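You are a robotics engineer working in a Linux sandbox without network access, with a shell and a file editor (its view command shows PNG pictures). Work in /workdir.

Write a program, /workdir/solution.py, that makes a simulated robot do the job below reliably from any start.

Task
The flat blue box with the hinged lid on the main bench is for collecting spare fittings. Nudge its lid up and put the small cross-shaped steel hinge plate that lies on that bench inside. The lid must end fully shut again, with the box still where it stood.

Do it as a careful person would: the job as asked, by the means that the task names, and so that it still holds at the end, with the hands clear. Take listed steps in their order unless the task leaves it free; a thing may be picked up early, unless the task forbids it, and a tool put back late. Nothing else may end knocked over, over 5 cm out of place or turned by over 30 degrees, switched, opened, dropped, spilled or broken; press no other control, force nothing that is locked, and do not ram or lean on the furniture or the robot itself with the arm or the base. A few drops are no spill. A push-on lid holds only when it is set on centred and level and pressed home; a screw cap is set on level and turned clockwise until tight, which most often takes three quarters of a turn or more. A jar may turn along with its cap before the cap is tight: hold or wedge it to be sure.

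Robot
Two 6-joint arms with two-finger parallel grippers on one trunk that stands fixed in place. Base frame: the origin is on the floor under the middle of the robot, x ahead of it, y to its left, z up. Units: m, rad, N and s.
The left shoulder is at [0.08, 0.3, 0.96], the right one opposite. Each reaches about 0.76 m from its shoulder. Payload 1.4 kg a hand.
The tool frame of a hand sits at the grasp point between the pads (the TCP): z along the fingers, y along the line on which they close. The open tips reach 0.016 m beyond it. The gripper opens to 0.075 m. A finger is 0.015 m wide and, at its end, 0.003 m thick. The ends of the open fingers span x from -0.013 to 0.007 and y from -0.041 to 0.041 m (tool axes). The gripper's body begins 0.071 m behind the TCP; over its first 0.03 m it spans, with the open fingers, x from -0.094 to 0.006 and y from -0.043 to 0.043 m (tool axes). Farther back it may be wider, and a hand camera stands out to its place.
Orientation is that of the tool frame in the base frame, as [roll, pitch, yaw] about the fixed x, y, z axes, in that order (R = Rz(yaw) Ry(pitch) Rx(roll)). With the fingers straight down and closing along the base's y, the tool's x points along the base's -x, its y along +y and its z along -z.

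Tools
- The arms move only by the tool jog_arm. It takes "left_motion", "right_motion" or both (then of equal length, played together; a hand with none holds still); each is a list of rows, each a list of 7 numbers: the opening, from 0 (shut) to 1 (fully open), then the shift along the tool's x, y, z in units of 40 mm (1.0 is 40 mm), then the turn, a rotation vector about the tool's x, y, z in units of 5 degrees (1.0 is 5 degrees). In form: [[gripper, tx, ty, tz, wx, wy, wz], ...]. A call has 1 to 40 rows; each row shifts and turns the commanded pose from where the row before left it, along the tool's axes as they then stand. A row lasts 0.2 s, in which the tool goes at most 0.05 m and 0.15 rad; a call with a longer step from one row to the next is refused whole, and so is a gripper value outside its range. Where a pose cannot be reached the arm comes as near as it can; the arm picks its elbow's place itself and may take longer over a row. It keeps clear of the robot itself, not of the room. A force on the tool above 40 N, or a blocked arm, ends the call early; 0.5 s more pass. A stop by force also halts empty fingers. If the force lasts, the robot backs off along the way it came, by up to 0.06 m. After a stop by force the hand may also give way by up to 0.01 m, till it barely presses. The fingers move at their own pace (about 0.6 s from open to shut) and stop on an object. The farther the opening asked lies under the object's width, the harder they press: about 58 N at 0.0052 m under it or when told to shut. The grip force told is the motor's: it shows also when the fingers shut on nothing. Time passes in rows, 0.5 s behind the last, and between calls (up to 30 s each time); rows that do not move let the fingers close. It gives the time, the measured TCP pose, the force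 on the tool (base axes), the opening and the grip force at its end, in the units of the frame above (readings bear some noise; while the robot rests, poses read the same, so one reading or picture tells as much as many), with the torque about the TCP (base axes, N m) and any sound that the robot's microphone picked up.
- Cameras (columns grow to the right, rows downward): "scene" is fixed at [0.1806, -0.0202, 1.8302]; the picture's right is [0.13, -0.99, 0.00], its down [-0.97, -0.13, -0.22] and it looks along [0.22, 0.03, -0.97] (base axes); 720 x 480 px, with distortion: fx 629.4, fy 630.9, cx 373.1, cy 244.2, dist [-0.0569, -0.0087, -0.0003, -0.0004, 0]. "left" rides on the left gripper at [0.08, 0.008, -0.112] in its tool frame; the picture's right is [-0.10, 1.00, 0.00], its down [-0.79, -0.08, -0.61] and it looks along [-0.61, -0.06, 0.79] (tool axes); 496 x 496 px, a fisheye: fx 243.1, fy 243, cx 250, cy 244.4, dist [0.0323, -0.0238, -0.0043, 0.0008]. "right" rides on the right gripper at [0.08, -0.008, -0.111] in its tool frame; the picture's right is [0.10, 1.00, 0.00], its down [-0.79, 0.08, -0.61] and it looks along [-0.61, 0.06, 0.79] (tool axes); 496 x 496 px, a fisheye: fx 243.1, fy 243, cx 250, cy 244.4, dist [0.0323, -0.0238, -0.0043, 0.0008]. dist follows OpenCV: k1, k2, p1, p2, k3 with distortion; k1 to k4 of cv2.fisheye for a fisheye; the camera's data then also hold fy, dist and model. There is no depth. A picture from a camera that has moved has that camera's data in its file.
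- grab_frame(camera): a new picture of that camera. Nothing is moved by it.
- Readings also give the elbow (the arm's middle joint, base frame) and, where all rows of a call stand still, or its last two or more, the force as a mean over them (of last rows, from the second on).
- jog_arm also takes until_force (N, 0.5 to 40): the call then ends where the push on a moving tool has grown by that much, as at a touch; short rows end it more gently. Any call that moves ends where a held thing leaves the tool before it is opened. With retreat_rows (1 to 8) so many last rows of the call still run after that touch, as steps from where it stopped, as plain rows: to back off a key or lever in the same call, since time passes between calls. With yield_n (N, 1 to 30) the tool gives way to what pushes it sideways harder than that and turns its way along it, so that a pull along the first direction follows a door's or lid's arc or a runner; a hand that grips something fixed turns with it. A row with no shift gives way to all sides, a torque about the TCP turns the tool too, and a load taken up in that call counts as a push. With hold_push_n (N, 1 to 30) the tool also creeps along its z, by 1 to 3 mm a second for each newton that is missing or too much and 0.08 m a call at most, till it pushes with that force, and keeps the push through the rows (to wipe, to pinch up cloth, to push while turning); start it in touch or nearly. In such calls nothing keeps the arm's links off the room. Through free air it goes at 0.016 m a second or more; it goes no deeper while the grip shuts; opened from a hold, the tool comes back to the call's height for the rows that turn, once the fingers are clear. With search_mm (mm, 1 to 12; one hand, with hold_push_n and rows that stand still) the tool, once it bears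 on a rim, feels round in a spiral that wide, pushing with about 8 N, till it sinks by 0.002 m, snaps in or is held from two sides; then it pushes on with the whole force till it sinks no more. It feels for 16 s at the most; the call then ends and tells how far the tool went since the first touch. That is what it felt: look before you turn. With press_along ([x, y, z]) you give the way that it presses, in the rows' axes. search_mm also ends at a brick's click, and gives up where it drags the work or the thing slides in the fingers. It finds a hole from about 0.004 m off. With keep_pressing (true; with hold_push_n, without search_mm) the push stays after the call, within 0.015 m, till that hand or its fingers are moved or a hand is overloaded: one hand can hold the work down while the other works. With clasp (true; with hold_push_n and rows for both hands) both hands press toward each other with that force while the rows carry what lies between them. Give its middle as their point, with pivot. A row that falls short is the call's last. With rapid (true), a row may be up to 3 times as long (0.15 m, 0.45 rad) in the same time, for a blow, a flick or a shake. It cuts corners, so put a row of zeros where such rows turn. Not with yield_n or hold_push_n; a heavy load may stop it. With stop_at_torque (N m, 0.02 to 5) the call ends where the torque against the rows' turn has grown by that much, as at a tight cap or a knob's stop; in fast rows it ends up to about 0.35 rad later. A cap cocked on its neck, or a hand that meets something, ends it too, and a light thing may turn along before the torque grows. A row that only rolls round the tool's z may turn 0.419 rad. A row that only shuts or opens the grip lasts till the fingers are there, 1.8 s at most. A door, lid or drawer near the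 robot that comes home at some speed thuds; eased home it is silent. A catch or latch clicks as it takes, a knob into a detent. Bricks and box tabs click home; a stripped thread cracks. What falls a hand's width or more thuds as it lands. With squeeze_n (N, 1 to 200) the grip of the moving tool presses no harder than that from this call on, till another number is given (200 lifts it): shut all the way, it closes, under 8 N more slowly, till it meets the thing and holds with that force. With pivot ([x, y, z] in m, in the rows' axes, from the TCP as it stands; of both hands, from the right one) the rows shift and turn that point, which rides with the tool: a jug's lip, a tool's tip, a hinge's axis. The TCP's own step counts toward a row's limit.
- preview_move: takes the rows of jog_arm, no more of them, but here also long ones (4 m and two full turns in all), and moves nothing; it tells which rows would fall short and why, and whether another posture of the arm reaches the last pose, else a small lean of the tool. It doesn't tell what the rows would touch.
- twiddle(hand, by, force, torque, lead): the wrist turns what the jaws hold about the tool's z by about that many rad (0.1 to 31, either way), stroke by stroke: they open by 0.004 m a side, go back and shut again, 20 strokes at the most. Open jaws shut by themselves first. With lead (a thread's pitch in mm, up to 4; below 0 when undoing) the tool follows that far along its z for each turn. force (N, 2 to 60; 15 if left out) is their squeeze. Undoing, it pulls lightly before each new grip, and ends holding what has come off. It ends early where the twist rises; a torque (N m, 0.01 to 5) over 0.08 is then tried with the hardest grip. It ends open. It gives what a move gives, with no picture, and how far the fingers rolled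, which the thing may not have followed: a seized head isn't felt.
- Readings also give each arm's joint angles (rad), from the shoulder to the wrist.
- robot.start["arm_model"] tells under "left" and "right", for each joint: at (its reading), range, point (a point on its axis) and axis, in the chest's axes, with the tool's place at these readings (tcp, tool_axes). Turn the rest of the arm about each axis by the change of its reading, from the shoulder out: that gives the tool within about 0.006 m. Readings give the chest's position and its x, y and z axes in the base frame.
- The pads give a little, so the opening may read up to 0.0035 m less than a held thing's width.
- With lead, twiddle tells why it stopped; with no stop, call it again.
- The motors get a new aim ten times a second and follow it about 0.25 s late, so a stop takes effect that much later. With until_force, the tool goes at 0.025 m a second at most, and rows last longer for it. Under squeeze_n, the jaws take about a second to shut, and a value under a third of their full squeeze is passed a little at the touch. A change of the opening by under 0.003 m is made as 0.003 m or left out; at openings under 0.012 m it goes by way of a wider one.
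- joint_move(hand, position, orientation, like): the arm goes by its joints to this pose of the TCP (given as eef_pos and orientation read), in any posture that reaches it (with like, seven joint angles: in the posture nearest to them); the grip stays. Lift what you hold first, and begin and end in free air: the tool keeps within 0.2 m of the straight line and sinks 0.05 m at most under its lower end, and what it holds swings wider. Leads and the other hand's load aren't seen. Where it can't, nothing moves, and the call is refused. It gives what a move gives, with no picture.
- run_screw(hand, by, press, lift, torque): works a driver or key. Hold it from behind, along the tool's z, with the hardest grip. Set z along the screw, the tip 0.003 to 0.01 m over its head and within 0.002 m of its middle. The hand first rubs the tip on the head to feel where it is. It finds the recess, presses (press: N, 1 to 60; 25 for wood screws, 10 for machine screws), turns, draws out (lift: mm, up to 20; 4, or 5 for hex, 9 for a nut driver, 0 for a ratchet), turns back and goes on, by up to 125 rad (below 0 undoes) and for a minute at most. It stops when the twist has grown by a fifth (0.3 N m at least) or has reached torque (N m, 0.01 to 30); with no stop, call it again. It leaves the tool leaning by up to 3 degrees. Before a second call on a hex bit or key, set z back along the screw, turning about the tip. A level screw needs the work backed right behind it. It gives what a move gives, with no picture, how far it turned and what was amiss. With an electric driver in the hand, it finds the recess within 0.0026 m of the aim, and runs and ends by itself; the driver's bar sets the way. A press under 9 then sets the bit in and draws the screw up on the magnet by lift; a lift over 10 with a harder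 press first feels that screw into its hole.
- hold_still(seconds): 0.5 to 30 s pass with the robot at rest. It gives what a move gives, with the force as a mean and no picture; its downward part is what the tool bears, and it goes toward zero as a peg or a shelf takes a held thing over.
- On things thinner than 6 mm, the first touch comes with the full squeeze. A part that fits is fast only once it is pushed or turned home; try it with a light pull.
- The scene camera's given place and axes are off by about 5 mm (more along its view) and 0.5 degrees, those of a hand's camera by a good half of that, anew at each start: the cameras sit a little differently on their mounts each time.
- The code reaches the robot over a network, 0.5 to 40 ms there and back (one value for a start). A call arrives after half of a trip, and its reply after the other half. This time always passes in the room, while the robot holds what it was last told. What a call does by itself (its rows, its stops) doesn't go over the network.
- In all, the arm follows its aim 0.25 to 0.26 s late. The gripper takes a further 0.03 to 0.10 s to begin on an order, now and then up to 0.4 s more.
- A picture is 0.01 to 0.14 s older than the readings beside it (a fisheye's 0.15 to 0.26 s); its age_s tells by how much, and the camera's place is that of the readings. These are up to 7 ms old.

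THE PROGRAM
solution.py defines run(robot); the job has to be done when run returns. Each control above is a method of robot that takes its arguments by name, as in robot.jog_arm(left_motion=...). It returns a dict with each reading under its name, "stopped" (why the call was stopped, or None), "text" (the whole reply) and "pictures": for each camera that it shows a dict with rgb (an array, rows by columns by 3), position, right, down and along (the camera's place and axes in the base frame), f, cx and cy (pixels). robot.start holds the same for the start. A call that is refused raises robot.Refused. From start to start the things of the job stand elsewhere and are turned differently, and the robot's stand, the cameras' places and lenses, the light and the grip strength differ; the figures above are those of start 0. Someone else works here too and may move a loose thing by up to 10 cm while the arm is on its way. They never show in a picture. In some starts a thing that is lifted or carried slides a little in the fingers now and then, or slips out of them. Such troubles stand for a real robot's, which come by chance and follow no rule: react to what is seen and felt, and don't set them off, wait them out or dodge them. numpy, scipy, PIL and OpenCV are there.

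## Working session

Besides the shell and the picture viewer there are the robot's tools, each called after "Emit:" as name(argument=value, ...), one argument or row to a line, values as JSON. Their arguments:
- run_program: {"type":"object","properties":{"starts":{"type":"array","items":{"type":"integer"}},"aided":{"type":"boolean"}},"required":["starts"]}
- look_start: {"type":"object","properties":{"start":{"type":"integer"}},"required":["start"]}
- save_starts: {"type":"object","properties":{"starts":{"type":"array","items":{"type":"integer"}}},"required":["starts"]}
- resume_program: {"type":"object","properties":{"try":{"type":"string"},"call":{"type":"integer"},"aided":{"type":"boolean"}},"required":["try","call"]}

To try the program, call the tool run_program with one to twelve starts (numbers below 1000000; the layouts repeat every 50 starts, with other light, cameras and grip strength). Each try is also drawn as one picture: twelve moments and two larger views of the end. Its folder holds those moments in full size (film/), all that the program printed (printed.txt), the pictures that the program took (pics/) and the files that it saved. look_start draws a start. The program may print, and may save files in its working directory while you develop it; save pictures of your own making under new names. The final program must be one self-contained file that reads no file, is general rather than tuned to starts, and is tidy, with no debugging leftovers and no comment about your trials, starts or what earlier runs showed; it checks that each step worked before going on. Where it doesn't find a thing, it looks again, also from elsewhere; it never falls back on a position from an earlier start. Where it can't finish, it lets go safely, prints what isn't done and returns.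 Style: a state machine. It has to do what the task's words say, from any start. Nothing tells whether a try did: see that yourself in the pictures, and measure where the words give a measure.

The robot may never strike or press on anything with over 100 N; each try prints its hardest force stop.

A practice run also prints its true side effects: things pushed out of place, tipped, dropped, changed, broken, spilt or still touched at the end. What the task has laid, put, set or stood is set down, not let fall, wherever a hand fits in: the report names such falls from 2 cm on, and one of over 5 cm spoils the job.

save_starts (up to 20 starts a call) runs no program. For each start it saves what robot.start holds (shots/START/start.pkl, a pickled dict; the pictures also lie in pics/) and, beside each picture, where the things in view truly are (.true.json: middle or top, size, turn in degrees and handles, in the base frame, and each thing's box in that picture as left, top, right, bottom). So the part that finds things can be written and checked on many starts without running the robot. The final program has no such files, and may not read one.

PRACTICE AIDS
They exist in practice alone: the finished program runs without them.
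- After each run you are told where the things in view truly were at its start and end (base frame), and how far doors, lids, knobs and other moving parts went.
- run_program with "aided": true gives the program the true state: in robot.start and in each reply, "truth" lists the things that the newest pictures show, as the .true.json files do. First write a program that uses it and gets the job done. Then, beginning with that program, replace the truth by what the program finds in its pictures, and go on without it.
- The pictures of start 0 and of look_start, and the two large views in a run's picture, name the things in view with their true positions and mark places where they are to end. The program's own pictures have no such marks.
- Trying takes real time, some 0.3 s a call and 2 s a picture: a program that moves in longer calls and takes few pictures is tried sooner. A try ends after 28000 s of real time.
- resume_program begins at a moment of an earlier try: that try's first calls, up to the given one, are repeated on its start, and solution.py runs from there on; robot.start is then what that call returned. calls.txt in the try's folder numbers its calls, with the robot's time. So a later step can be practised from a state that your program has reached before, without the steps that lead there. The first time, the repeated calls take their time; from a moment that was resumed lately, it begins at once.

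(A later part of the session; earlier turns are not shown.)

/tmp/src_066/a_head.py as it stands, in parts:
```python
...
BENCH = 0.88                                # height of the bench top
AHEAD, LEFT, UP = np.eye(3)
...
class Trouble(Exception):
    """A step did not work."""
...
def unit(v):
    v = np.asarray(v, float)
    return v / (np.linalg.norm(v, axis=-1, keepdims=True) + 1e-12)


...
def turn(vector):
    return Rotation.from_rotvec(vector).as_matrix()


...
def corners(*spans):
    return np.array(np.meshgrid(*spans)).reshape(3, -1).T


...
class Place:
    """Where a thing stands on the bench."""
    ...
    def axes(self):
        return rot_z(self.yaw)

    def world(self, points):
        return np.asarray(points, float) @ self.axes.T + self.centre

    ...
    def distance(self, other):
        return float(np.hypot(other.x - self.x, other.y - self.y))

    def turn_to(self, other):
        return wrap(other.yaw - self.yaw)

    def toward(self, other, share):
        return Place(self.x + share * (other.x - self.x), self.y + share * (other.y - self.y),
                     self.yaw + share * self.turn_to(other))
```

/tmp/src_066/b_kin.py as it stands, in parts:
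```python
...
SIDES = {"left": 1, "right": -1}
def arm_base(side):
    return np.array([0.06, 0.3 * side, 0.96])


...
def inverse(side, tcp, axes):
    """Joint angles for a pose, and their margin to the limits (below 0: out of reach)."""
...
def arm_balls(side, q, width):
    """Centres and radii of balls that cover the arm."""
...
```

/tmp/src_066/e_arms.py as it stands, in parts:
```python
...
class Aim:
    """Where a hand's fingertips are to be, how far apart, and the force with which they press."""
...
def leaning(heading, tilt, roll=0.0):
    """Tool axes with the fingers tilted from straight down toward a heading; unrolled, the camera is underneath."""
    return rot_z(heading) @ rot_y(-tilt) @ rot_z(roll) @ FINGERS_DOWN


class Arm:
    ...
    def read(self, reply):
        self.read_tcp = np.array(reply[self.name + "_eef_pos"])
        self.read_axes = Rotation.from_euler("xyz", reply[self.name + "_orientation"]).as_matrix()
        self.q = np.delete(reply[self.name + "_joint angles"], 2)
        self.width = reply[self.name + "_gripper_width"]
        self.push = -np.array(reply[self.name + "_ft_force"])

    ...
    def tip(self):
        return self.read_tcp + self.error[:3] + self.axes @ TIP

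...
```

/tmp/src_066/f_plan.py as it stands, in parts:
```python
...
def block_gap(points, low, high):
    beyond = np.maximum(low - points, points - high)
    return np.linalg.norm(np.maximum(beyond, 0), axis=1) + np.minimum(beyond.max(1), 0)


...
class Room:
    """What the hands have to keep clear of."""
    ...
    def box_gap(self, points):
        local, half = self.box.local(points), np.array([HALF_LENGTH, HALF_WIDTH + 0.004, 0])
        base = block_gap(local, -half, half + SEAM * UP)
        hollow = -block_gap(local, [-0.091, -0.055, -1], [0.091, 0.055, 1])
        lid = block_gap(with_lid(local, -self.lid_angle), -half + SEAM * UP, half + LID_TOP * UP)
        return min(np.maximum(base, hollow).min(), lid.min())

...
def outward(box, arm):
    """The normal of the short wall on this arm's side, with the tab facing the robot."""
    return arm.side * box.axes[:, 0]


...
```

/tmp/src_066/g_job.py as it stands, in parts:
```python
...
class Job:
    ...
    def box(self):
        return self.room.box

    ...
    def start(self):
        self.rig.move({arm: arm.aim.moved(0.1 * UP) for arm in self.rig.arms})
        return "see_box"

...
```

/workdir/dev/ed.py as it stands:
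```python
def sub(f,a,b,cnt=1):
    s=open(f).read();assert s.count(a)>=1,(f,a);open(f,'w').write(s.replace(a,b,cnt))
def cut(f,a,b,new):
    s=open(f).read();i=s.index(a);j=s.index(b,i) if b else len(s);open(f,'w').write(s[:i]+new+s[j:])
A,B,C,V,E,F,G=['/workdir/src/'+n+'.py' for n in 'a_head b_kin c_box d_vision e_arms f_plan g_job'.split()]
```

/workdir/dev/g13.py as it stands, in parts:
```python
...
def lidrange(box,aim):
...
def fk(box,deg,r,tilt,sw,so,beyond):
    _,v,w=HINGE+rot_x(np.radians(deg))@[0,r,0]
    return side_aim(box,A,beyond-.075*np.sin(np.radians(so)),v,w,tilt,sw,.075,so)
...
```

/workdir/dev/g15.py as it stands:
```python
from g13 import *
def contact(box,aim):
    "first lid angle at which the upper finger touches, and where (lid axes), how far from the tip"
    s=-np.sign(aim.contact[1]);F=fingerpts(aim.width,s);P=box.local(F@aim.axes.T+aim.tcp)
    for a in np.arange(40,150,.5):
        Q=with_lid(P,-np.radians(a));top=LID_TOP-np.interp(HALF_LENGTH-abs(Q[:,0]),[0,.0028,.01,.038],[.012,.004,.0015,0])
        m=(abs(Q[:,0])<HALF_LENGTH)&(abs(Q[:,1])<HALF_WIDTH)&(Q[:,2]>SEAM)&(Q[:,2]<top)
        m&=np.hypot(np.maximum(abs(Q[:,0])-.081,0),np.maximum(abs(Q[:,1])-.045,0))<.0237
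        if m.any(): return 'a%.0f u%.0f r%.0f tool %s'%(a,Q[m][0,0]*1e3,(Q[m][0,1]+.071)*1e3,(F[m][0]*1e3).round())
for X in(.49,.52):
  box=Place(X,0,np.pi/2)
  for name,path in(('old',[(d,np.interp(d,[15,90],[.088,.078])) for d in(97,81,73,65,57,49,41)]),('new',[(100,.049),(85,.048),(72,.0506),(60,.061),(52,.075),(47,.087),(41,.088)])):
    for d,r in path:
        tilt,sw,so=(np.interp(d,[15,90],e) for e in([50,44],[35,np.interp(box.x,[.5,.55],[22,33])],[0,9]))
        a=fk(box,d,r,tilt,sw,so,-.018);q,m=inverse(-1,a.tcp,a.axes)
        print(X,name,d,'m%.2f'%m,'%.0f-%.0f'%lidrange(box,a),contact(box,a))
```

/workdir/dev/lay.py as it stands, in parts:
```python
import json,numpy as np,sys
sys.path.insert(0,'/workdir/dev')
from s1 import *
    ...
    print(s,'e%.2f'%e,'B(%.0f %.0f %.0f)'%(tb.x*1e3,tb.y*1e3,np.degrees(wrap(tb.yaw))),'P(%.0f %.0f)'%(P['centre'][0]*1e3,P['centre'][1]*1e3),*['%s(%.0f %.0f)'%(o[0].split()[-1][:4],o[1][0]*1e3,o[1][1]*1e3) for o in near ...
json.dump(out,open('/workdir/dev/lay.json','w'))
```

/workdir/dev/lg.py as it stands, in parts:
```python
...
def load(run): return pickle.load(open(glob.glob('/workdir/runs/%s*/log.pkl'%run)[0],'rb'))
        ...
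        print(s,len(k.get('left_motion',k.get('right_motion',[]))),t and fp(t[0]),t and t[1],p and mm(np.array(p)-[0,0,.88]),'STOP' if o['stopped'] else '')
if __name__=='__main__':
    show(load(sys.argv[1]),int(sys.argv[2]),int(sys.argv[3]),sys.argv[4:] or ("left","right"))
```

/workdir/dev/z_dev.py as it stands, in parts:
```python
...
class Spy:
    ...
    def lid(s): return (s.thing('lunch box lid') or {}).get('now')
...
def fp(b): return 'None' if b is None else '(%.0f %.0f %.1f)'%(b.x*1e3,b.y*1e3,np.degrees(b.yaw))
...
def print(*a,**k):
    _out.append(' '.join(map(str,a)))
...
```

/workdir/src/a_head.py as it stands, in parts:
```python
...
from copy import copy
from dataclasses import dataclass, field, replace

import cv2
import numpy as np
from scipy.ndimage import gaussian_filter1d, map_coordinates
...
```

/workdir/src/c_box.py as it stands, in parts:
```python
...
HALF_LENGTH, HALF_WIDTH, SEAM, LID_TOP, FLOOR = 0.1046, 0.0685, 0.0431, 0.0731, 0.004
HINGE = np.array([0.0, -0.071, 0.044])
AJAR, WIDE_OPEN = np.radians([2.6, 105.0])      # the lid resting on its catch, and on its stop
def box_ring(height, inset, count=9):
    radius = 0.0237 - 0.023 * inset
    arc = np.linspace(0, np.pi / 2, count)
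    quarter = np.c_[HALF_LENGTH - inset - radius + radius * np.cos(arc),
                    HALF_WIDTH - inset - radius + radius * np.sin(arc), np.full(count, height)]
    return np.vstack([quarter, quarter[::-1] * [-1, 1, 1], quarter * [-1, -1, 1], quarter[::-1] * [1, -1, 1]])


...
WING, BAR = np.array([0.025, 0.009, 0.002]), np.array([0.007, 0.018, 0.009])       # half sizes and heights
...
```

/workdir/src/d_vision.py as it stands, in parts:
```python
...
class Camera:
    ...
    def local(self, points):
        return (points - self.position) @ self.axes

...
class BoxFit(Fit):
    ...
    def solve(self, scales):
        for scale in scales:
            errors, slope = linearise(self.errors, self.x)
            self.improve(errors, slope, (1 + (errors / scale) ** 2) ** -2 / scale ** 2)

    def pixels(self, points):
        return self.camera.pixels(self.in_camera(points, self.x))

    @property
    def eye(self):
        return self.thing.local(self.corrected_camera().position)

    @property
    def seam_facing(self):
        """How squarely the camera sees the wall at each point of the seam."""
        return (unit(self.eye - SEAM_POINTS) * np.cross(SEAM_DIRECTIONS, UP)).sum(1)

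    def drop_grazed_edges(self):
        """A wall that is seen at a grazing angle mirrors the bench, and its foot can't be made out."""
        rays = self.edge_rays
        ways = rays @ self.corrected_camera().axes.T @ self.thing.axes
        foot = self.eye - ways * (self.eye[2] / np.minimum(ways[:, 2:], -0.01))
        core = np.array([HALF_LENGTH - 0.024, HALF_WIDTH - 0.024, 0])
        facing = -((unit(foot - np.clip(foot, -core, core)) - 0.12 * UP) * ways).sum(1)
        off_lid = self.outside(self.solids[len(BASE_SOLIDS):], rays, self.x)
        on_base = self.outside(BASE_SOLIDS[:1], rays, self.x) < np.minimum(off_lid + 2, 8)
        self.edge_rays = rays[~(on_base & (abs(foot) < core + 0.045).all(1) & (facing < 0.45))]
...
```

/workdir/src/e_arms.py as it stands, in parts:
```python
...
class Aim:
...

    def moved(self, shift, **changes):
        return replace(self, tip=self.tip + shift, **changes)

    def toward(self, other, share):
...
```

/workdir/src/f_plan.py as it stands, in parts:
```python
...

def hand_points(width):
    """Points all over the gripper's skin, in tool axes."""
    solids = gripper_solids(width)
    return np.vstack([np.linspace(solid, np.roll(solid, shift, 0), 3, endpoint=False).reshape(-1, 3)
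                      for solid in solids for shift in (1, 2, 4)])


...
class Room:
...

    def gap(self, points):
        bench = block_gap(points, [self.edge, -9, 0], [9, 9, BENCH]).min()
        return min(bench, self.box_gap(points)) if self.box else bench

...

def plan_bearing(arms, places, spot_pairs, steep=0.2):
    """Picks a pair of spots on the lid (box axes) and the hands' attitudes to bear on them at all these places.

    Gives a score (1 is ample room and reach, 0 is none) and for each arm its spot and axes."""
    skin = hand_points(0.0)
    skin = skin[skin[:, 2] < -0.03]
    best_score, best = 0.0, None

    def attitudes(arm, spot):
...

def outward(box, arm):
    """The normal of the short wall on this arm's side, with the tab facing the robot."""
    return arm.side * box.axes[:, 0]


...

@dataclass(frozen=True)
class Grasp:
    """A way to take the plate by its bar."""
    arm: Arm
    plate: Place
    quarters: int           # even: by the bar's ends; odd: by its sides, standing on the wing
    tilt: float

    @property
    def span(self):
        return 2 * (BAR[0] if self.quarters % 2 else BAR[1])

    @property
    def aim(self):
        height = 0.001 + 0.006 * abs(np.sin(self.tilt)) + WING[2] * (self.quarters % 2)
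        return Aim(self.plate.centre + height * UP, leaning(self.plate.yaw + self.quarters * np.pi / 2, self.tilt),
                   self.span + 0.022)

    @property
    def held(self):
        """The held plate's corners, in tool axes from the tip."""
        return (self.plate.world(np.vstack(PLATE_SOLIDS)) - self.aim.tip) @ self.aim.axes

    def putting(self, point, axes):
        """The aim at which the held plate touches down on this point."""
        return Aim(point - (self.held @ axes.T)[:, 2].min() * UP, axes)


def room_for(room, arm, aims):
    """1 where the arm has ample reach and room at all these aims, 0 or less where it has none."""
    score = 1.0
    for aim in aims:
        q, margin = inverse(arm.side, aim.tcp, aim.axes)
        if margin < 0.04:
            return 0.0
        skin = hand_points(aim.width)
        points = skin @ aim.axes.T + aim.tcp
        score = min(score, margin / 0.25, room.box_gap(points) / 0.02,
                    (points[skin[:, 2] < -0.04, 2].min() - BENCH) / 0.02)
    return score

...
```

```bash
cd /workdir; cat > /tmp/e1.py <<'E'
import sys;sys.path.insert(0,'/workdir/dev')
from ed import *
sub(A,"from dataclasses import dataclass, field, replace\n","from dataclasses import dataclass, field, replace\nfrom functools import lru_cache\nfrom itertools import chain\n")
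sub(E,'''    def moved(self, shift, **changes):
        return replace(self, tip=self.tip + shift, **changes)
''','''    @property
    def back(self):
        """The way to draw off: midway between straight up and back along the fingers."""
        return unit(UP - self.axes[:, 2])

    def moved(self, shift, **changes):
        return replace(self, tip=self.tip + shift, **changes)

    def backed(self, distance):
        return self.moved(distance * self.back)
''')
sub(F,'''def hand_points(width):
    """Points all over the gripper's skin, in tool axes."""
''','''@lru_cache(maxsize=256)
def hand_points(width):
    """Points all over the gripper's skin, in tool axes."""
''')
sub(F,'''    def gap(self, points):
        bench =''','''    def ground_gap(self, point):
        """How far a point lies beside the box, seen from above."""
        half = np.array([HALF_LENGTH, HALF_WIDTH, 9])
        return block_gap(self.box.local([point]), -half, half)[0]

    def gap(self, points):
        bench =''')
cut(F,"def plan_bearing(","def outward(",'''def bearing_attitudes(arm, places, spot, steep):
    """The best ways to bear on a spot of the lid (box axes) at all these places: score, axes and the arm's balls.

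    Fingers that lie flatter than these tilts have no grip on the lid."""
    skin = hand_points(0.0)
    skin = skin[skin[:, 2] < -0.03]
    tips = [place.world(spot) for place in places]
    reach = np.mean(tips, 0) - arm_base(arm.side)
    found = []
    for heading in np.arctan2(reach[1], reach[0]) - arm.side * np.radians([0, 20, 40]):
        for tilt, grip in zip(np.radians([15, 22, 30, 36, 40, 43]), [1, 1, 1, 1, 0.9, 0.5]):
            aims = [Aim(tip, leaning(heading, tilt)) for tip in tips]
            poses = [inverse(arm.side, aim.tcp, aim.axes) for aim in aims]
            score = grip * min((min(margin for _, margin in poses) - 0.05) / 0.2, 1.0) * (1 - steep * tilt)
            if score > 0 and all(Room(box=place).gap(skin @ aim.axes.T + aim.tcp) > 0.012
                                 for place, aim in zip(places, aims)):
                found.append((score, aims[0].axes, [arm_balls(arm.side, q, 0.0) for q, _ in poses]))
    return sorted(found, key=lambda option: -option[0])[:8]


def plan_bearing(arms, places, pairs, steep=0.2):
    """Picks one of these (merit, spots on the lid), and how the hands bear on it at all these places.

    Gives a score (1 is ample room and reach, 0 is none) and for each arm its spot and axes."""
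    attitudes = lru_cache(None)(lambda arm, spot: bearing_attitudes(arm, places, spot, steep))
    best_score, best = 0.0, None
    for merit, spots in sorted(pairs, key=lambda pair: -pair[0]):
        lefts, rights = (attitudes(arm, tuple(spot)) for arm, spot in zip(arms, spots))
        for left, right in ((left, right) for left in lefts for right in rights):
            if merit * min(left[0], right[0]) > best_score:
                room = (min(map(clearance, left[2], right[2])) - 0.012) / 0.04
                score = merit * min(left[0], right[0], room)
                if score > best_score:
                    best_score, best = score, dict(zip(arms, zip(spots, (left[1], right[1]))))
    return best_score, best


def slide_spots(start, end):
    """Pairs of spots on the lid by which the box is slid without slipping or tipping, each with its merit."""
    spots = np.vstack([box_ring(LID_TOP, 0.026, 3), corners([-0.028, 0, 0.028], [-0.0425, 0.0425], [LID_TOP]),
                       corners([-0.0785, 0.0785], [0], [LID_TOP])])
    heading = unit(start.local(end.centre)) * min(start.distance(end) / 0.02, 1.0)
    least = np.interp(abs(start.turn_to(end)), [0.05, 0.3], [0.08, 0.14])
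    pairs = []
    for left, right in ((left, right) for left in spots for right in spots):
        spacing, pressure = np.linalg.norm(left - right), 0.85 * (left + right) / 2 + 0.033 * heading
        if spacing > least and (abs(pressure[:2]) < [0.085, 0.052]).all() and (start.axes @ (left - right))[1] > -0.03:
            pairs.append((1 + 5 * (spacing - 0.16) - 2 * np.linalg.norm(left[:2] + right[:2]), (left, right)))
    return pairs


def plan_slide(arms, start, end):
    """How far toward the end the box can be slid in one go, and how the hands bear on it for that."""
    plans = []
    for share in (1.0, 0.7, 0.4):
        places = [start.toward(end, share * k) for k in (0, 0.5, 1)]
        score, bearing = plan_bearing(arms, places, slide_spots(start, places[-1]))
        plans.append((score * np.sqrt(share), places[-1], bearing))
        if score > 0.45:
            break
    _, end, bearing = max(plans, key=lambda plan: plan[0])
    if not bearing:
        raise Trouble("the box can't be reached with both hands")
    return end, bearing


''')
open('/tmp/x','w')
E
python /tmp/e1.py
cat > dev/f1.py <<'E'
import sys,json,time;sys.path.insert(0,'/workdir/dev')
from lg import *
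class Ar:
    def __init__(s,n): s.name=n;s.side=SIDES[n]
arms=[Ar('left'),Ar('right')]
LAY=json.load(open('/workdir/dev/lay.json'))
def next_slide(box,spot,goal):
    turning=box.turn_to(goal)
    if abs(turning)<.3: return goal
    if box.distance(spot)>.03: return replace(spot,yaw=box.yaw)
    return replace(spot,yaw=box.yaw+turning/np.ceil(abs(turning)/1.15))
_pb=plan_bearing
SC={}
def plan_bearing(*a,**k):
    r=_pb(*a,**k);SC[id(r[1])]=r[0];return r
import lg;lg.plan_bearing=plan_bearing
if __name__=='__main__':
  for n in (range(int(sys.argv[1][1:]),50,2) if sys.argv[1][0]=='p' else map(int,sys.argv[1:])):
    l=LAY[n];home=box=Place(*l['box']);spot=Place(max(l['edge']+.062,.48),0,np.pi/2);o=[];t=time.time()
    for goal in(spot,home):
        for k in range(8):
            if box.distance(goal)<.003 and abs(box.turn_to(goal))<.01: break
            try: end,b=plan_slide(arms,box,next_slide(box,spot,goal))
            except Trouble: o.append('FAIL');break
            sp=[s for s,_ in b.values()];tl=[np.degrees(np.arccos(-a[2,2])) for _,a in b.values()]
            o.append('%.0f/%.0f:s%.2f d%.0f t%.0f'%(box.distance(end)*1e3,np.degrees(box.turn_to(end)),SC[id(b)],np.linalg.norm(sp[0]-sp[1])*1e3,max(tl)));box=end
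        o.append('|')
    print(n,*o,'cpu%.0f'%(time.time()-t),flush=True)
E
(python dev/f1.py p0 > /tmp/p0.txt &  python dev/f1.py p1 > /tmp/p1.txt; wait); cat /tmp/p0.txt /tmp/p1.txt | sort -n
```

```text
0 146/0:s0.90 d162 t30 0/57:s0.88 d162 t36 0/57:s0.48 d149 t40 0/57:s0.88 d162 t36 | 0/-57:s0.88 d162 t36 0/-57:s0.48 d149 t40 0/-57:s0.88 d162 t36 146/0:s0.90 d162 t30 | cpu3
1 151/0:s0.88 d162 t36 0/-56:s0.88 d162 t36 | 0/56:s0.88 d162 t36 151/-0:s0.88 d162 t36 | cpu1
2 119/0:s0.88 d162 t36 0/57:s0.88 d162 t36 0/57:s0.48 d149 t40 0/57:s0.88 d162 t36 | 0/-57:s0.88 d162 t36 0/-57:s0.48 d149 t40 0/-57:s0.88 d162 t36 119/0:s0.88 d162 t36 | cpu2
3 61/0:s0.80 d149 t36 0/-41:s0.84 d160 t36 0/-41:s0.88 d162 t36 | 0/41:s0.88 d162 t36 0/41:s0.84 d160 t36 61/0:s0.80 d149 t36 | cpu2
4 59/0:s0.90 d160 t30 0/36:s0.88 d162 t36 0/36:s0.88 d162 t36 | 0/-36:s0.88 d162 t36 0/-36:s0.88 d162 t36 59/0:s0.90 d160 t30 | cpu2
5 58/0:s0.90 d160 t30 0/-65:s0.56 d149 t36 0/-65:s0.88 d162 t36 | 0/65:s0.88 d162 t36 0/65:s0.56 d149 t36 58/0:s0.90 d160 t30 | cpu2
6 40/0:s0.90 d162 t30 0/-59:s0.88 d162 t36 0/-59:s0.54 d148 t40 0/-59:s0.88 d162 t36 | 0/59:s0.88 d162 t36 0/59:s0.54 d148 t40 0/59:s0.88 d162 t36 40/0:s0.90 d162 t30 | cpu3
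7 78/0:s0.90 d162 t30 0/-31:s0.88 d162 t36 | 0/31:s0.88 d162 t36 78/0:s0.90 d162 t30 | cpu1
8 72/0:s0.88 d162 t36 0/51:s0.73 d160 t40 0/51:s0.88 d162 t36 | 0/-51:s0.88 d162 t36 0/-51:s0.73 d160 t40 72/0:s0.88 d162 t36 | cpu2
9 99/0:s0.78 d162 t40 0/60:s0.88 d162 t36 0/42:s0.72 d160 t40 0/39:s0.88 d160 t36 0/39:s0.88 d162 t36 | 0/-60:s0.88 d162 t36 0/-42:s0.75 d160 t40 0/-39:s0.88 d160 t36 0/-39:s0.88 d162 t36 99/0:s0.78 d162 t40 | cpu3
10 122/0:s0.60 d149 t40 0/-52:s0.70 d149 t40 0/-52:s0.88 d162 t36 | 0/52:s0.88 d162 t36 0/52:s0.70 d149 t40 122/0:s0.60 d149 t40 | cpu2
11 69/0:s0.88 d162 t36 0/43:s0.88 d162 t36 | 0/-43:s0.88 d162 t36 69/0:s0.88 d162 t36 | cpu1
12 255/0:s0.78 d162 t40 0/-50:s0.88 d162 t36 | 0/50:s0.88 d162 t36 255/0:s0.78 d162 t40 | cpu1
13 136/0:s0.88 d162 t36 0/24:s0.90 d162 t30 | 0/-24:s0.90 d162 t30 136/0:s0.88 d162 t36 | cpu1
14 146/0:s0.75 d160 t40 0/-59:s0.88 d162 t36 0/-59:s0.51 d148 t40 0/-59:s0.88 d162 t36 | 0/59:s0.88 d162 t36 0/59:s0.51 d148 t40 0/59:s0.88 d162 t36 146/-0:s0.75 d160 t40 | cpu2
15 FAIL | | cpu1
16 66/0:s0.88 d160 t36 0/-63:s0.88 d162 t36 | 0/63:s0.88 d162 t36 66/0:s0.88 d160 t36 | cpu1
17 75/-6:s0.90 d162 t30 | 75/6:s0.90 d162 t30 | cpu1
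18 84/0:s0.90 d162 t30 0/-50:s0.88 d162 t36 | 0/50:s0.88 d162 t36 84/-0:s0.90 d162 t30 | cpu1
19 156/0:s0.90 d162 t30 0/57:s0.48 d149 t40 0/57:s0.88 d162 t36 | 0/-57:s0.88 d162 t36 0/-57:s0.48 d149 t40 156/0:s0.90 d162 t30 | cpu2
20 91/0:s0.90 d162 t30 0/49:s0.88 d160 t36 0/49:s0.78 d160 t40 0/49:s0.88 d162 t36 | 0/-49:s0.88 d162 t36 0/-49:s0.78 d160 t40 0/-49:s0.88 d160 t36 91/0:s0.90 d162 t30 | cpu3
21 39/0:s0.80 d149 t36 0/45:s0.82 d160 t36 0/45:s0.88 d162 t36 | 0/-45:s0.88 d162 t36 0/-45:s0.82 d160 t36 39/0:s0.80 d149 t36 | cpu2
22 63/7:s0.90 d160 t30 | 63/-7:s0.90 d160 t30 | cpu1
23 102/0:s0.90 d162 t30 0/59:s0.88 d162 t36 0/59:s0.50 d148 t40 0/59:s0.88 d162 t36 | 0/-59:s0.88 d162 t36 0/-59:s0.50 d148 t40 0/-59:s0.88 d162 t36 102/0:s0.90 d162 t30 | cpu3
24 130/-1:s0.90 d162 t30 | 130/1:s0.90 d162 t30 | cpu1
25 145/0:s0.88 d162 t36 0/58:s0.88 d162 t36 0/58:s0.55 d148 t40 0/58:s0.88 d162 t36 | 0/-58:s0.88 d162 t36 0/-58:s0.55 d148 t40 0/-58:s0.88 d162 t36 145/0:s0.88 d162 t36 | cpu2
26 FAIL | | cpu1
27 42/0:s0.88 d160 t36 0/52:s0.70 d149 t40 0/52:s0.88 d162 t36 | 0/-52:s0.88 d162 t36 0/-52:s0.70 d149 t40 42/0:s0.88 d160 t36 | cpu2
28 169/0:s0.84 d160 t36 0/52:s0.88 d162 t36 | 0/-52:s0.88 d162 t36 169/0:s0.84 d160 t36 | cpu2
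29 153/0:s0.88 d162 t36 0/-52:s0.88 d162 t36 | 0/52:s0.88 d162 t36 153/0:s0.88 d162 t36 | cpu1
30 FAIL | | cpu1
31 95/0:s0.80 d149 t36 0/41:s0.82 d160 t36 0/41:s0.88 d162 t36 | 0/-41:s0.88 d162 t36 0/-41:s0.82 d160 t36 95/0:s0.80 d149 t36 | cpu2
32 59/0:s0.90 d162 t30 0/32:s0.88 d162 t36 | 0/-32:s0.88 d162 t36 59/0:s0.90 d162 t30 | cpu1
33 125/10:s0.58 d155 t40 | 125/-10:s0.65 d151 t40 | cpu0
34 151/-5:s0.20 d160 t43 | 106/3:s0.78 d162 t40 18/1:s0.71 d160 t40 19/1:s0.36 d160 t43 6/0:s0.25 d160 t43 | cpu2
35 48/0:s0.88 d162 t36 0/18:s0.88 d162 t36 | 0/-18:s0.88 d162 t36 48/0:s0.88 d162 t36 | cpu1
36 94/12:s0.90 d160 t30 | 94/-12:s0.90 d160 t30 | cpu0
37 129/0:s0.80 d149 t36 0/53:s0.70 d149 t40 0/53:s0.88 d162 t36 | 0/-53:s0.88 d162 t36 0/-53:s0.70 d149 t40 129/0:s0.80 d149 t36 | cpu2
38 34/0:s0.90 d160 t30 0/54:s0.67 d149 t40 0/54:s0.88 d162 t36 | 0/-54:s0.88 d162 t36 0/-54:s0.67 d149 t40 34/0:s0.90 d160 t30 | cpu2
39 145/0:s0.31 d149 t43 0/25:s0.88 d162 t36 | 0/-25:s0.88 d162 t36 101/0:s0.78 d160 t40 17/0:s0.71 d149 t40 18/0:s0.39 d149 t43 8/0:s0.31 d149 t43 | cpu5
40 13/-62:s0.51 d148 t40 0/-62:s0.88 d162 t36 | 0/62:s0.88 d162 t36 0/62:s0.52 d148 t40 13/0:s0.90 d162 t30 | cpu2
41 106/0:s0.88 d160 t36 0/42:s0.88 d162 t36 | 0/-42:s0.88 d162 t36 106/0:s0.88 d160 t36 | cpu1
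42 137/0:s0.90 d162 t30 0/58:s0.88 d162 t36 0/58:s0.55 d148 t40 0/58:s0.88 d162 t36 | 0/-58:s0.88 d162 t36 0/-58:s0.55 d148 t40 0/-58:s0.88 d162 t36 137/0:s0.90 d162 t30 | cpu3
43 197/0:s0.87 d162 t36 0/-40:s0.88 d162 t36 | 0/40:s0.88 d162 t36 197/0:s0.87 d162 t36 | cpu1
44 54/0:s0.88 d162 t36 0/44:s0.81 d160 t36 0/44:s0.82 d160 t36 0/44:s0.88 d162 t36 | 0/-44:s0.88 d162 t36 0/-44:s0.82 d160 t36 0/-44:s0.81 d160 t36 54/0:s0.88 d162 t36 | cpu2
45 209/0:s0.61 d160 t40 0/43:s0.81 d162 t36 0/43:s0.88 d162 t36 | 0/-43:s0.88 d162 t36 0/-43:s0.81 d162 t36 209/0:s0.61 d160 t40 | cpu2
46 47/0:s0.90 d162 t30 0/46:s0.80 d162 t36 0/46:s0.78 d160 t36 0/46:s0.88 d162 t36 | 0/-46:s0.88 d162 t36 0/-46:s0.78 d160 t36 0/-46:s0.80 d162 t36 47/0:s0.90 d162 t30 | cpu3
47 45/0:s0.90 d162 t30 0/-36:s0.88 d162 t36 | 0/36:s0.88 d162 t36 45/0:s0.90 d162 t30 | cpu1
48 111/0:s0.88 d160 t36 0/44:s0.82 d160 t36 0/44:s0.88 d162 t36 | 0/-44:s0.88 d162 t36 0/-44:s0.82 d160 t36 111/0:s0.88 d160 t36 | cpu2
49 179/0:s0.31 d149 t43 0/36:s0.88 d162 t36 0/36:s0.88 d162 t36 | 0/-36:s0.88 d162 t36 0/-36:s0.88 d162 t36 126/0:s0.70 d149 t40 38/0:s0.59 d149 t40 11/0:s0.38 d149 t43 5/0:s0.31 d149 t43 | cpu5
```

```bash
cd /workdir; cat > /tmp/e2.py <<'E'
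import sys;sys.path.insert(0,'/workdir/dev')
from ed import *
cut(F,"def plan_slide(","def outward(",'''def plan_slide(arms, start, end):
    """How far toward the end the box can be slid in one go, and how the hands bear on it for that.

    Where only one hand reaches it, that hand bears on the lid's middle, and the box keeps its heading."""
    plans = []
    for share in (1.0, 0.7, 0.4):
        places = [start.toward(end, share * k) for k in (0, 0.5, 1)]
        if share == 1 or start.distance(places[-1]) > 0.04 or abs(start.turn_to(places[-1])) > 0.12:
            score, bearing = plan_bearing(arms, places, slide_spots(start, places[-1]))
            if score > 0.45:
                return places[-1], bearing
            plans.append((score * np.sqrt(share), places[-1], bearing))
    places, middle = [start, replace(end, yaw=start.yaw)], LID_TOP * UP
    merit = 0.35 if start.distance(end) > 0.005 and abs(start.turn_to(end)) < 0.3 else 0.01
    for arm in arms:
        plans += [(merit * score, places[-1], {arm: (middle, axes)})
                  for score, axes, _ in bearing_attitudes(arm, places, middle, 0.2)]
    _, end, bearing = max(plans, key=lambda plan: plan[0])
    if not bearing:
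        raise Trouble("the box is out of reach")
    return end, bearing


''')
cut(F,"@dataclass(frozen=True)\nclass Grasp:",None,'''@dataclass(frozen=True)
class Grasp:
    """A way to take the plate by its bar."""
    arm: Arm
    plate: Place
    skew: float             # 0: by the bar's ends; a quarter turn: by its sides, standing on the wing
    tilt: float

    @property
    def on_wing(self):
        return abs(np.sin(self.skew)) > 0.9

    @property
    def aim(self):
        height = 0.001 + 0.006 * abs(np.sin(self.tilt)) + WING[2] * self.on_wing
        across = abs(np.array([np.sin(self.skew), np.cos(self.skew), 0]))
        span = 2 * (BAR[0] if self.on_wing else max(BAR @ across, WING @ across))
        return Aim(self.plate.centre + height * UP, leaning(self.plate.yaw + self.skew, self.tilt), span + 0.022)

    def held(self, aim):
        """A ring round the foot of the plate, when the hand that holds it is at this aim."""
        ring = 0.026 * turn(np.arange(8)[:, None] * UP * np.pi / 4) @ AHEAD
        return (self.plate.centre + ring - self.aim.tip) @ self.aim.axes @ aim.axes.T + aim.tip

    def putting(self, point, axes):
        """The aim at which the held plate touches down on this point."""
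        aim = Aim(point, axes)
        return aim.moved((point[2] - self.held(aim)[:, 2].min()) * UP)


@dataclass(frozen=True)
class Carry:
    """How the plate is taken, the way that it goes, and where it is set down."""
    score: float
    grasp: Grasp
    way: list
    put: Aim


def room_for(room, arm, aims):
    """1 where the arm has ample reach and room at all these aims, 0 or less where it has none."""
    score = 1.0
    for aim in aims:
        margin = inverse(arm.side, aim.tcp, aim.axes)[1]
        if margin < 0.04:
            return 0.0
        skin = hand_points(round(aim.width, 3))
        points = skin @ aim.axes.T + aim.tcp
        score = min(score, margin / 0.25, room.box_gap(points) / 0.02,
                    (points[skin[:, 2] < -0.04, 2].min() - BENCH) / 0.02)
    return score


def best_first(options):
    return sorted((option for option in options if option[0] > 0.05), key=lambda option: -option[0])


def plan_grasps(room, arms, plate):
    """The best grasp for each arm and skew, with its score."""
    found = []
    for arm in arms:
        for degrees in np.add.outer([0, 180], [-45, -30, -15, 0, 15, 30, 45, 75, 90, 105]).ravel():
            grasps = [Grasp(arm, plate, np.radians(degrees), tilt) for tilt in np.radians(np.arange(-11, 47, 3))]
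            merit = 1 - 0.4 * abs(np.sin(2 * grasps[0].skew)) - 0.05 * grasps[0].on_wing
            found += best_first((merit * (1 - 0.6 * abs(grasp.tilt - 0.15))
                                 * room_for(room, arm, [grasp.aim, grasp.aim.backed(0.05)]), grasp)
                                for grasp in grasps)[:1]
    return best_first(found)


def plan_puts(room, grasp, points):
    """Aims at which the held plate can be set down on one of these points, with their scores."""
    options = []
    for point in points:
        reach = point - arm_base(grasp.arm.side)
        for swing in np.radians(np.arange(-80, 81, 20)):
            for tilt in np.radians(np.arange(-10, 41, 5)):
                merit = 1 - abs(tilt - grasp.tilt) - 0.1 * abs(swing)
                if merit > 0.4:
                    aim = grasp.putting(point, leaning(np.arctan2(reach[1], reach[0]) + swing, tilt))
                    opened = replace(aim, width=grasp.aim.width)
                    options.append((merit * room_for(room, grasp.arm, [opened, opened.moved(0.06 * UP)]), aim))
    return best_first(options)


def carry_way(room, grasp, put):
    """Aims that take the held plate low over the bench, and just over the box's walls, to above the put."""
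    way = []
    for share in np.linspace(0, 1, 7):
        aim = grasp.aim.toward(put, share)
        height = np.interp(room.ground_gap(aim.tip), [0.06, 0.1], [SEAM + 0.008, 0.015])
        way.append(grasp.putting(np.r_[aim.tip[:2], BENCH + height], aim.axes))
    return way


def plan_carry(room, arms, plate, points):
    """The best way to take the plate to one of these points, or None."""
    best = Carry(0.0, None, [], None)
    for grasp_score, grasp in plan_grasps(room, arms, plate)[:10]:
        for put_score, put in plan_puts(room, grasp, points)[:12] if grasp_score > best.score else ():
            way = carry_way(room, grasp, put)
            free = min(room_for(room, grasp.arm, [replace(aim, width=0.036) for aim in way]) * 1.5,
                       min(room.box_gap(grasp.held(aim)) for aim in way) / 0.006, 1.0)
            if grasp_score * put_score * free > best.score:
                best = Carry(grasp_score * put_score * free, grasp, way, put)
    return best if best.score > 0.02 else None


def floor_points(box):
    return box.world([[u, 0.008, FLOOR] for u in (-0.03, 0, 0.03)])


def waiting_points(edge):
    """Free places on the bench, left of the work spot, where the plate is within easy reach."""
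    return corners([max(edge + 0.06, 0.45), max(edge + 0.09, 0.49)], [0.23, 0.27], [BENCH])
''')
E
python /tmp/e2.py
cat > dev/f2.py <<'E'
import sys;sys.path.insert(0,'/workdir/dev')
from f1 import *
def fc(c): return 'None' if not c else 's%.2f %s sk%.0f t%.0f>%.0f'%(c.score,c.grasp.arm.name[0],np.degrees(c.grasp.skew),np.degrees(c.grasp.tilt),np.degrees(np.arccos(-c.put.axes[2,2])))
if __name__=='__main__':
  for n in (range(int(sys.argv[1][1:]),50,2) if sys.argv[1][0]=='p' else map(int,sys.argv[1:])):
    l=LAY[n];box=Place(*l['box']);e=l['edge'];spot=Place(max(e+.062,.48),0,np.pi/2);P=Place(*l['plate']);t=time.time()
    a=plan_carry(Room(e,spot,WIDE_OPEN),arms,P,floor_points(spot));t1=time.time()-t
    b=plan_carry(Room(e,box,0),arms,P,waiting_points(e))
    print(n,fp(P),'d%.0f'%(P.distance(spot)*1e3),'in:',fc(a),'| fetch:',fc(b),'cpu%.1f'%t1,flush=True)
E
(python dev/f2.py p0 > /tmp/p0.txt &  python dev/f2.py p1 > /tmp/p1.txt; wait); cat /tmp/p0.txt /tmp/p1.txt | sort -n; python dev/f1.py 15 26 30 34 39 49 33
```

```text
0 (419 68 -69.0) d91 in: s0.17 l sk-30 t7>25 | fetch: s0.99 l sk0 t10>10 cpu1.1
1 (478 190 -152.0) d192 in: s0.56 l sk90 t13>25 | fetch: s0.90 l sk180 t10>15 cpu1.1
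2 (631 97 79.0) d179 in: None | fetch: s0.26 l sk255 t46>40 cpu0.1
3 (645 182 -26.0) d246 in: None | fetch: s0.68 l sk0 t37>35 cpu0.7
4 (432 174 -63.0) d180 in: s0.64 l sk90 t10>20 | fetch: s0.99 l sk0 t10>10 cpu1.2
5 (554 226 22.0) d238 in: s0.48 l sk270 t28>25 | fetch: s0.88 l sk0 t19>20 cpu1.1
6 (534 243 -143.0) d249 in: s0.53 l sk90 t19>20 | fetch: s0.88 l sk180 t19>20 cpu1.5
7 (597 305 -111.0) d316 in: s0.42 l sk90 t25>25 | fetch: s0.79 l sk90 t25>25 cpu0.8
8 (440 119 18.0) d126 in: s0.12 l sk255 t46>30 | fetch: s0.99 l sk0 t10>10 cpu0.4
9 (594 160 85.0) d178 in: s0.22 l sk270 t46>30 | fetch: s0.73 l sk270 t28>30 cpu0.6
10 (587 249 -81.0) d271 in: s0.36 l sk90 t25>25 | fetch: s0.79 l sk90 t25>25 cpu0.8
11 (472 109 5.0) d109 in: s0.18 l sk0 t13>20 | fetch: s0.83 l sk270 t19>20 cpu0.9
12 (424 138 80.0) d149 in: s0.35 l sk180 t40>25 | fetch: s0.99 l sk180 t10>10 cpu0.8
13 (504 70 -40.0) d74 in: None | fetch: s0.88 l sk0 t19>20 cpu0.1
14 (443 96 147.0) d103 in: s0.16 l sk225 t7>25 | fetch: s0.99 l sk180 t10>10 cpu0.4
15 (591 -7 -99.0) d111 in: None | fetch: s0.64 l sk90 t40>40 cpu0.1
16 (485 206 51.0) d209 in: s0.53 l sk270 t10>25 | fetch: s0.91 l sk0 t16>15 cpu1.0
17 (662 85 -28.0) d201 in: None | fetch: s0.09 l sk0 t43>40 cpu0.1
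18 (568 132 35.0) d159 in: None | fetch: s0.73 l sk270 t28>30 cpu0.4
19 (506 206 -151.0) d208 in: s0.57 l sk90 t16>20 | fetch: s0.92 l sk180 t13>15 cpu1.2
20 (462 393 121.0) d393 in: s0.69 l sk270 t10>20 | fetch: s0.94 l sk270 t10>10 cpu0.9
21 (507 120 3.0) d123 in: s0.17 l sk270 t46>30 | fetch: s0.71 l sk270 t31>30 cpu0.3
22 (598 165 -180.0) d184 in: s0.14 l sk105 t46>30 | fetch: s0.77 l sk180 t28>30 cpu0.7
23 (598 279 71.0) d303 in: s0.40 l sk270 t25>25 | fetch: s0.79 l sk270 t25>25 cpu1.0
24 (466 292 -120.0) d292 in: s0.67 l sk90 t10>20 | fetch: s0.99 l sk180 t10>10 cpu1.1
25 (502 56 -61.0) d60 in: s0.20 l sk90 t37>25 | fetch: s0.88 l sk0 t19>20 cpu0.4
26 (504 151 91.0) d152 in: s0.31 l sk255 t19>25 | fetch: s0.87 l sk270 t13>15 cpu0.9
27 (633 252 104.0) d295 in: s0.10 l sk270 t34>35 | fetch: s0.69 l sk270 t34>35 cpu1.0
28 (532 26 -63.0) d58 in: None | fetch: s0.77 l sk0 t28>30 cpu0.1
29 (491 208 -50.0) d208 in: s0.63 l sk90 t13>20 | fetch: s0.92 l sk0 t13>15 cpu1.1
30 (637 11 -146.0) d124 in: None | fetch: s0.21 l sk105 t43>40 cpu0.1
31 (447 70 -7.0) d77 in: None | fetch: s0.92 l sk0 t13>15 cpu0.2
32 (436 270 -17.0) d274 in: s0.68 l sk90 t10>20 | fetch: s0.99 l sk0 t10>10 cpu1.2
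33 (601 394 1.0) d404 in: s0.38 l sk0 t28>25 | fetch: s0.77 l sk0 t28>30 cpu0.9
34 (512 73 42.0) d73 in: None | fetch: s0.73 l sk270 t28>30 cpu0.4
35 (567 191 -149.0) d197 in: s0.46 l sk90 t28>25 | fetch: s0.83 l sk180 t25>25 cpu0.9
36 (430 224 160.0) d230 in: s0.68 l sk270 t10>20 | fetch: s0.99 l sk180 t10>10 cpu1.4
37 (534 107 -134.0) d120 in: None | fetch: s0.79 l sk90 t22>20 cpu0.1
38 (505 274 -70.0) d275 in: s0.64 l sk90 t13>20 | fetch: s0.87 l sk90 t13>15 cpu0.9
39 (551 277 3.0) d278 in: s0.47 l sk0 t16>30 | fetch: s0.91 l sk0 t16>15 cpu1.0
40 (537 193 79.0) d201 in: s0.41 l sk255 t19>20 | fetch: s0.86 l sk270 t16>15 cpu1.1
41 (520 132 34.0) d138 in: s0.22 l sk255 t43>25 | fetch: s0.83 l sk270 t19>20 cpu0.5
42 (506 138 -122.0) d140 in: s0.19 l sk30 t40>25 | fetch: s0.86 l sk90 t16>15 cpu0.6
43 (466 178 -124.0) d179 in: s0.65 l sk90 t10>20 | fetch: s0.94 l sk90 t10>10 cpu0.8
44 (627 294 -60.0) d329 in: s0.44 l sk90 t34>25 | fetch: s0.69 l sk90 t34>35 cpu0.8
45 (474 -80 -53.0) d80 in: s0.10 r sk45 t13>25 | fetch: s0.72 l sk0 t34>35 cpu0.4
46 (436 164 19.0) d170 in: s0.56 l sk270 t16>20 | fetch: s0.99 l sk0 t10>10 cpu1.0
47 (537 166 155.0) d176 in: s0.38 l sk180 t34>25 | fetch: s0.43 l sk135 t34>35 cpu0.7
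48 (545 22 -97.0) d69 in: None | fetch: s0.57 l sk90 t34>35 cpu0.1
49 (481 31 -177.0) d31 in: s0.45 l sk180 t22>20 | fetch: s0.88 l sk180 t19>20 cpu0.9Traceback (most recent call last):
  File "/workdir/dev/f1.py", line 26, in <module>
    o.append('%.0f/%.0f:s%.2f d%.0f t%.0f'%(box.distance(end)*1e3,np.degrees(box.turn_to(end)),SC[id(b)],np.linalg.norm(sp[0]-sp[1])*1e3,max(tl)));box=end
                                                                                               ~~^^^^^^^
KeyError: 140202592107136
```

```bash
cd /workdir; sed -i 's/SC\[id(b)\]/SC.get(id(b),0)/; s/np.linalg.norm(sp\[0\]-sp\[1\])/np.linalg.norm(sp[0]-sp[-1])/' dev/f1.py; python dev/f1.py 15 26 30 34 39 49 33
cat > dev/f3.py <<'E'
import sys;sys.path.insert(0,'/workdir/dev')
from f2 import *
e=float(sys.argv[1]);spot=Place(max(e+.062,.48),0,np.pi/2);rng=np.random.default_rng(0)
for x in(.68,.64,.6,.55,.48,e+.03):
    o=[]
    for y in(.45,.3,.22,.17,.135):
        P=Place(x,y,rng.uniform(0,3.14));r=Room(e,spot,WIDE_OPEN)
        c=[plan_carry(r,arms,P,floor_points(spot)),plan_carry(r,arms,P,waiting_points(e)),plan_carry(Room(e,spot,0),arms,P,waiting_points(e))]
        o.append('/'.join('%2.0f'%(k.score*99) if k else '--' for k in c))
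    print(e,x,' | '.join(o),flush=True)
E
(python dev/f3.py .35 > /tmp/p0.txt &  python dev/f3.py .45 > /tmp/p1.txt; wait); cat /tmp/p0.txt /tmp/p1.txt
```

```text
15 239/0:s0.00 d0 t30 0/28:s0.89 d162 t30 | 0/-28:s0.89 d162 t30 167/0:s0.78 d160 t40 72/0:s0.89 d0 t22 | cpu3
26 128/0:s0.78 d0 t40 0/-48:s0.78 d162 t40 0/-48:s0.78 d160 t40 0/-48:s0.88 d162 t36 | 0/48:s0.88 d162 t36 0/48:s0.78 d160 t40 0/48:s0.78 d162 t40 90/0:s0.71 d149 t40 38/0:s0.00 d0 t40 | cpu2
30 262/0:s0.71 d0 t30 0/-34:s0.88 d162 t36 0/-34:s0.88 d162 t36 | 0/34:s0.88 d162 t36 0/34:s0.88 d162 t36 184/0:s0.78 d162 t40 79/0:s0.78 d0 t22 | cpu3
34 151/-5:s0.20 d160 t43 | 106/3:s0.78 d162 t40 45/1:s0.20 d160 t43 | cpu1
39 145/0:s0.31 d149 t43 0/25:s0.88 d162 t36 | 0/-25:s0.88 d162 t36 101/0:s0.78 d160 t40 43/0:s0.31 d149 t43 | cpu2
49 179/0:s0.00 d0 t30 0/36:s0.88 d162 t36 0/36:s0.88 d162 t36 | 0/-36:s0.88 d162 t36 0/-36:s0.88 d162 t36 126/0:s0.70 d149 t40 54/0:s0.00 d0 t30 | cpu3
33 125/10:s0.58 d155 t40 | 125/-10:s0.65 d151 t40 | cpu0
0.35 0.68 39/57/57 | 13/45/45 | --/61/61 | --/43/54 | --/29/43
0.35 0.64 39/66/66 | 38/68/68 | --/64/64 | --/53/59 | --/--/56
0.35 0.6 49/66/66 | 34/82/82 | 15/76/76 | --/45/55 | --/14/33
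0.35 0.55 49/87/87 | 50/90/90 | 40/83/83 | 49/67/75 | --/22/17
0.35 0.48 55/98/98 | 60/98/98 | 66/98/98 | 60/88/82 | 26/52/32
0.35 0.38 67/98/98 | 69/98/98 | 68/98/98 | 64/98/98 | 46/87/79
0.45 0.68 39/57/57 | 28/45/45 | --/61/61 | --/43/54 | --/--/41
0.45 0.64 38/66/66 | 50/68/68 | 21/64/64 | --/53/53 | --/--/17
0.45 0.6 49/66/66 | 31/82/82 | 33/76/76 | 31/45/45 | --/16/17
0.45 0.55 42/87/87 | 50/90/90 | 54/83/83 | 46/78/75 | 14/28/17
0.45 0.48 45/89/89 | 57/89/89 | 60/89/89 | 56/88/76 | 23/52/34
0.45 0.48 58/91/91 | 45/89/89 | 43/89/89 | 56/87/74 | 21/43/30
```

```bash
cd /workdir/dev; python g15.py
```

```text
0.49 old 97 m0.14 98-112 a112 u-96 r134 tool [ 6. 38.  2.]
0.49 old 81 m0.16 81-101 a101 u-100 r129 tool [ 6. 38. -4.]
0.49 old 73 m0.18 73-96 a96 u-102 r126 tool [ 6. 38. -6.]
0.49 old 65 m0.20 65-91 a90 u-98 r118 tool [ 6. 38.  0.]
0.49 old 57 m0.23 58-85 a85 u-95 r110 tool [ 6. 38.  4.]
0.49 old 49 m0.25 51-79 a79 u-95 r104 tool [ 6. 38.  4.]
0.49 old 41 m0.28 45-73 a73 u-93 r97 tool [ 6. 38.  6.]
0.49 new 100 m0.14 103-115 a115 u-101 r112 tool [ 6. 38. -6.]
0.49 new 85 m0.15 86-109 a108 u-101 r105 tool [ 6. 38. -6.]
0.49 new 72 m0.19 72-102 a102 u-102 r101 tool [ 6. 38. -6.]
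0.49 new 60 m0.22 61-93 a92 u-99 r100 tool [ 6. 38. -2.]
0.49 new 52 m0.24 54-84 a84 u-96 r102 tool [ 6. 38.  2.]
0.49 new 47 m0.26 50-77 a77 u-92 r103 tool [ 6. 38.  8.]
0.49 new 41 m0.28 45-72 a72 u-92 r98 tool [ 6. 38.  8.]
0.52 old 97 m0.15 98-111 a110 u-93 r136 tool [ 6. 38.  6.]
0.52 old 81 m0.17 82-100 a100 u-99 r130 tool [ 6. 38. -2.]
0.52 old 73 m0.19 73-95 a94 u-99 r126 tool [ 6. 38. -2.]
0.52 old 65 m0.22 65-89 a89 u-102 r124 tool [ 6. 38. -6.]
0.52 old 57 m0.24 57-84 a84 u-98 r115 tool [ 6. 38.  0.]
0.52 old 49 m0.26 51-79 a78 u-95 r106 tool [ 6. 38.  4.]
0.52 old 41 m0.29 45-73 a72 u-93 r98 tool [ 6. 38.  6.]
0.52 new 100 m0.15 103-113 a112 u-101 r114 tool [ 6. 38. -6.]
0.52 new 85 m0.16 86-107 a106 u-100 r106 tool [ 6. 38. -4.]
0.52 new 72 m0.20 73-100 a100 u-100 r102 tool [ 6. 38. -4.]
0.52 new 60 m0.23 60-91 a91 u-100 r103 tool [ 6. 38. -4.]
0.52 new 52 m0.25 54-83 a82 u-99 r106 tool [ 6. 38. -2.]
0.52 new 47 m0.27 49-77 a76 u-92 r105 tool [ 6. 38.  8.]
0.52 new 41 m0.29 44-72 a72 u-93 r101 tool [ 6. 38.  6.]
```

```bash
cd /workdir/dev; cat > g16.py <<'E'
exec(open('g15.py').read().split('for X in')[0])
for X in(.48,.5,.52,.535):
  box=Place(X,0,np.pi/2)
  for d,r in [(90,.046),(80,.049),(70,.056),(60,.068),(53,.081),(47,.09),(41,.09)]:
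        tilt,sw,so=(np.interp(d,[15,90],e) for e in([50,44],[35,np.interp(box.x,[.5,.55],[22,33])],[0,9]))
        a=fk(box,d,r,tilt,sw,so,-.018);q,m=inverse(-1,a.tcp,a.axes);b=fk(box,d,r,tilt,sw,so,.06);m2=inverse(-1,b.tcp-.02*AHEAD,b.axes)[1]
        p=box.local(a.tcp+a.axes@[.006,-np.sign(a.contact[1])*.0375,-.002])-HINGE
        print(X,d,'m%.2f %.2f'%(m,m2),'%.0f-%.0f'%lidrange(box,a),contact(box,a),'fixed r%.0f z%.0f'%(np.hypot(p[1],p[2])*1e3,p[2]*1e3),'low %.0f'%((hand_points(.075)@a.axes.T+a.tcp)[:,2].min()*1e3-880))
E
python g16.py
```

```text
0.48 90 m0.13 0.32 91-112 a112 u-101 r105 tool [ 6. 38. -6.] fixed r107 z86 low 68
0.48 80 m0.16 0.36 81-106 a106 u-101 r104 tool [ 6. 38. -6.] fixed r105 z90 low 69
0.48 70 m0.19 0.39 70-99 a99 u-102 r104 tool [ 6. 38. -6.] fixed r106 z97 low 73
0.48 60 m0.22 0.43 60-91 a90 u-98 r104 tool [ 6. 38.  0.] fixed r108 z105 low 78
0.48 53 m0.24 0.46 55-83 a82 u-96 r107 tool [ 6. 38.  2.] fixed r113 z112 low 84
0.48 47 m0.25 0.49 50-76 a76 u-93 r106 tool [ 6. 38.  6.] fixed r114 z114 low 85
0.48 41 m0.27 0.51 45-72 a72 u-92 r99 tool [ 6. 38.  8.] fixed r109 z108 low 78
0.5 90 m0.14 0.32 91-112 a112 u-101 r105 tool [ 6. 38. -6.] fixed r107 z86 low 68
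0.5 80 m0.17 0.35 81-106 a106 u-101 r104 tool [ 6. 38. -6.] fixed r105 z90 low 69
0.5 70 m0.19 0.39 70-99 a99 u-102 r104 tool [ 6. 38. -6.] fixed r106 z97 low 73
0.5 60 m0.22 0.43 60-91 a90 u-98 r104 tool [ 6. 38.  0.] fixed r108 z105 low 78
0.5 53 m0.24 0.46 55-83 a82 u-96 r107 tool [ 6. 38.  2.] fixed r113 z112 low 84
0.5 47 m0.26 0.48 50-76 a76 u-93 r106 tool [ 6. 38.  6.] fixed r114 z114 low 85
0.5 41 m0.28 0.50 45-72 a72 u-92 r99 tool [ 6. 38.  8.] fixed r109 z108 low 78
0.52 90 m0.15 0.32 92-109 a109 u-101 r107 tool [ 6. 38. -6.] fixed r109 z91 low 67
0.52 80 m0.18 0.35 81-104 a104 u-100 r105 tool [ 6. 38. -4.] fixed r107 z95 low 68
0.52 70 m0.20 0.39 70-98 a98 u-100 r105 tool [ 6. 38. -4.] fixed r108 z100 low 72
0.52 60 m0.23 0.42 60-90 a90 u-96 r105 tool [ 6. 38.  2.] fixed r110 z108 low 78
0.52 53 m0.25 0.45 54-82 a82 u-95 r108 tool [ 6. 38.  4.] fixed r115 z114 low 84
0.52 47 m0.27 0.47 49-76 a76 u-93 r108 tool [ 6. 38.  6.] fixed r116 z116 low 85
0.52 41 m0.29 0.50 44-71 a71 u-93 r102 tool [ 6. 38.  6.] fixed r111 z110 low 78
0.535 90 m0.15 0.31 92-107 a107 u-101 r109 tool [ 6. 38. -6.] fixed r110 z94 low 66
0.535 80 m0.18 0.35 82-102 a102 u-101 r107 tool [ 6. 38. -6.] fixed r109 z97 low 68
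0.535 70 m0.21 0.38 71-96 a96 u-102 r108 tool [ 6. 38. -6.] fixed r109 z103 low 72
0.535 60 m0.24 0.42 60-89 a88 u-98 r108 tool [ 6. 38.  0.] fixed r112 z110 low 78
0.535 53 m0.26 0.45 54-81 a81 u-99 r113 tool [ 6. 38. -2.] fixed r116 z116 low 83
0.535 47 m0.27 0.47 49-75 a75 u-95 r111 tool [ 6. 38.  4.] fixed r118 z118 low 85
0.535 41 m0.29 0.49 44-71 a70 u-95 r105 tool [ 6. 38.  4.] fixed r112 z111 low 78
```

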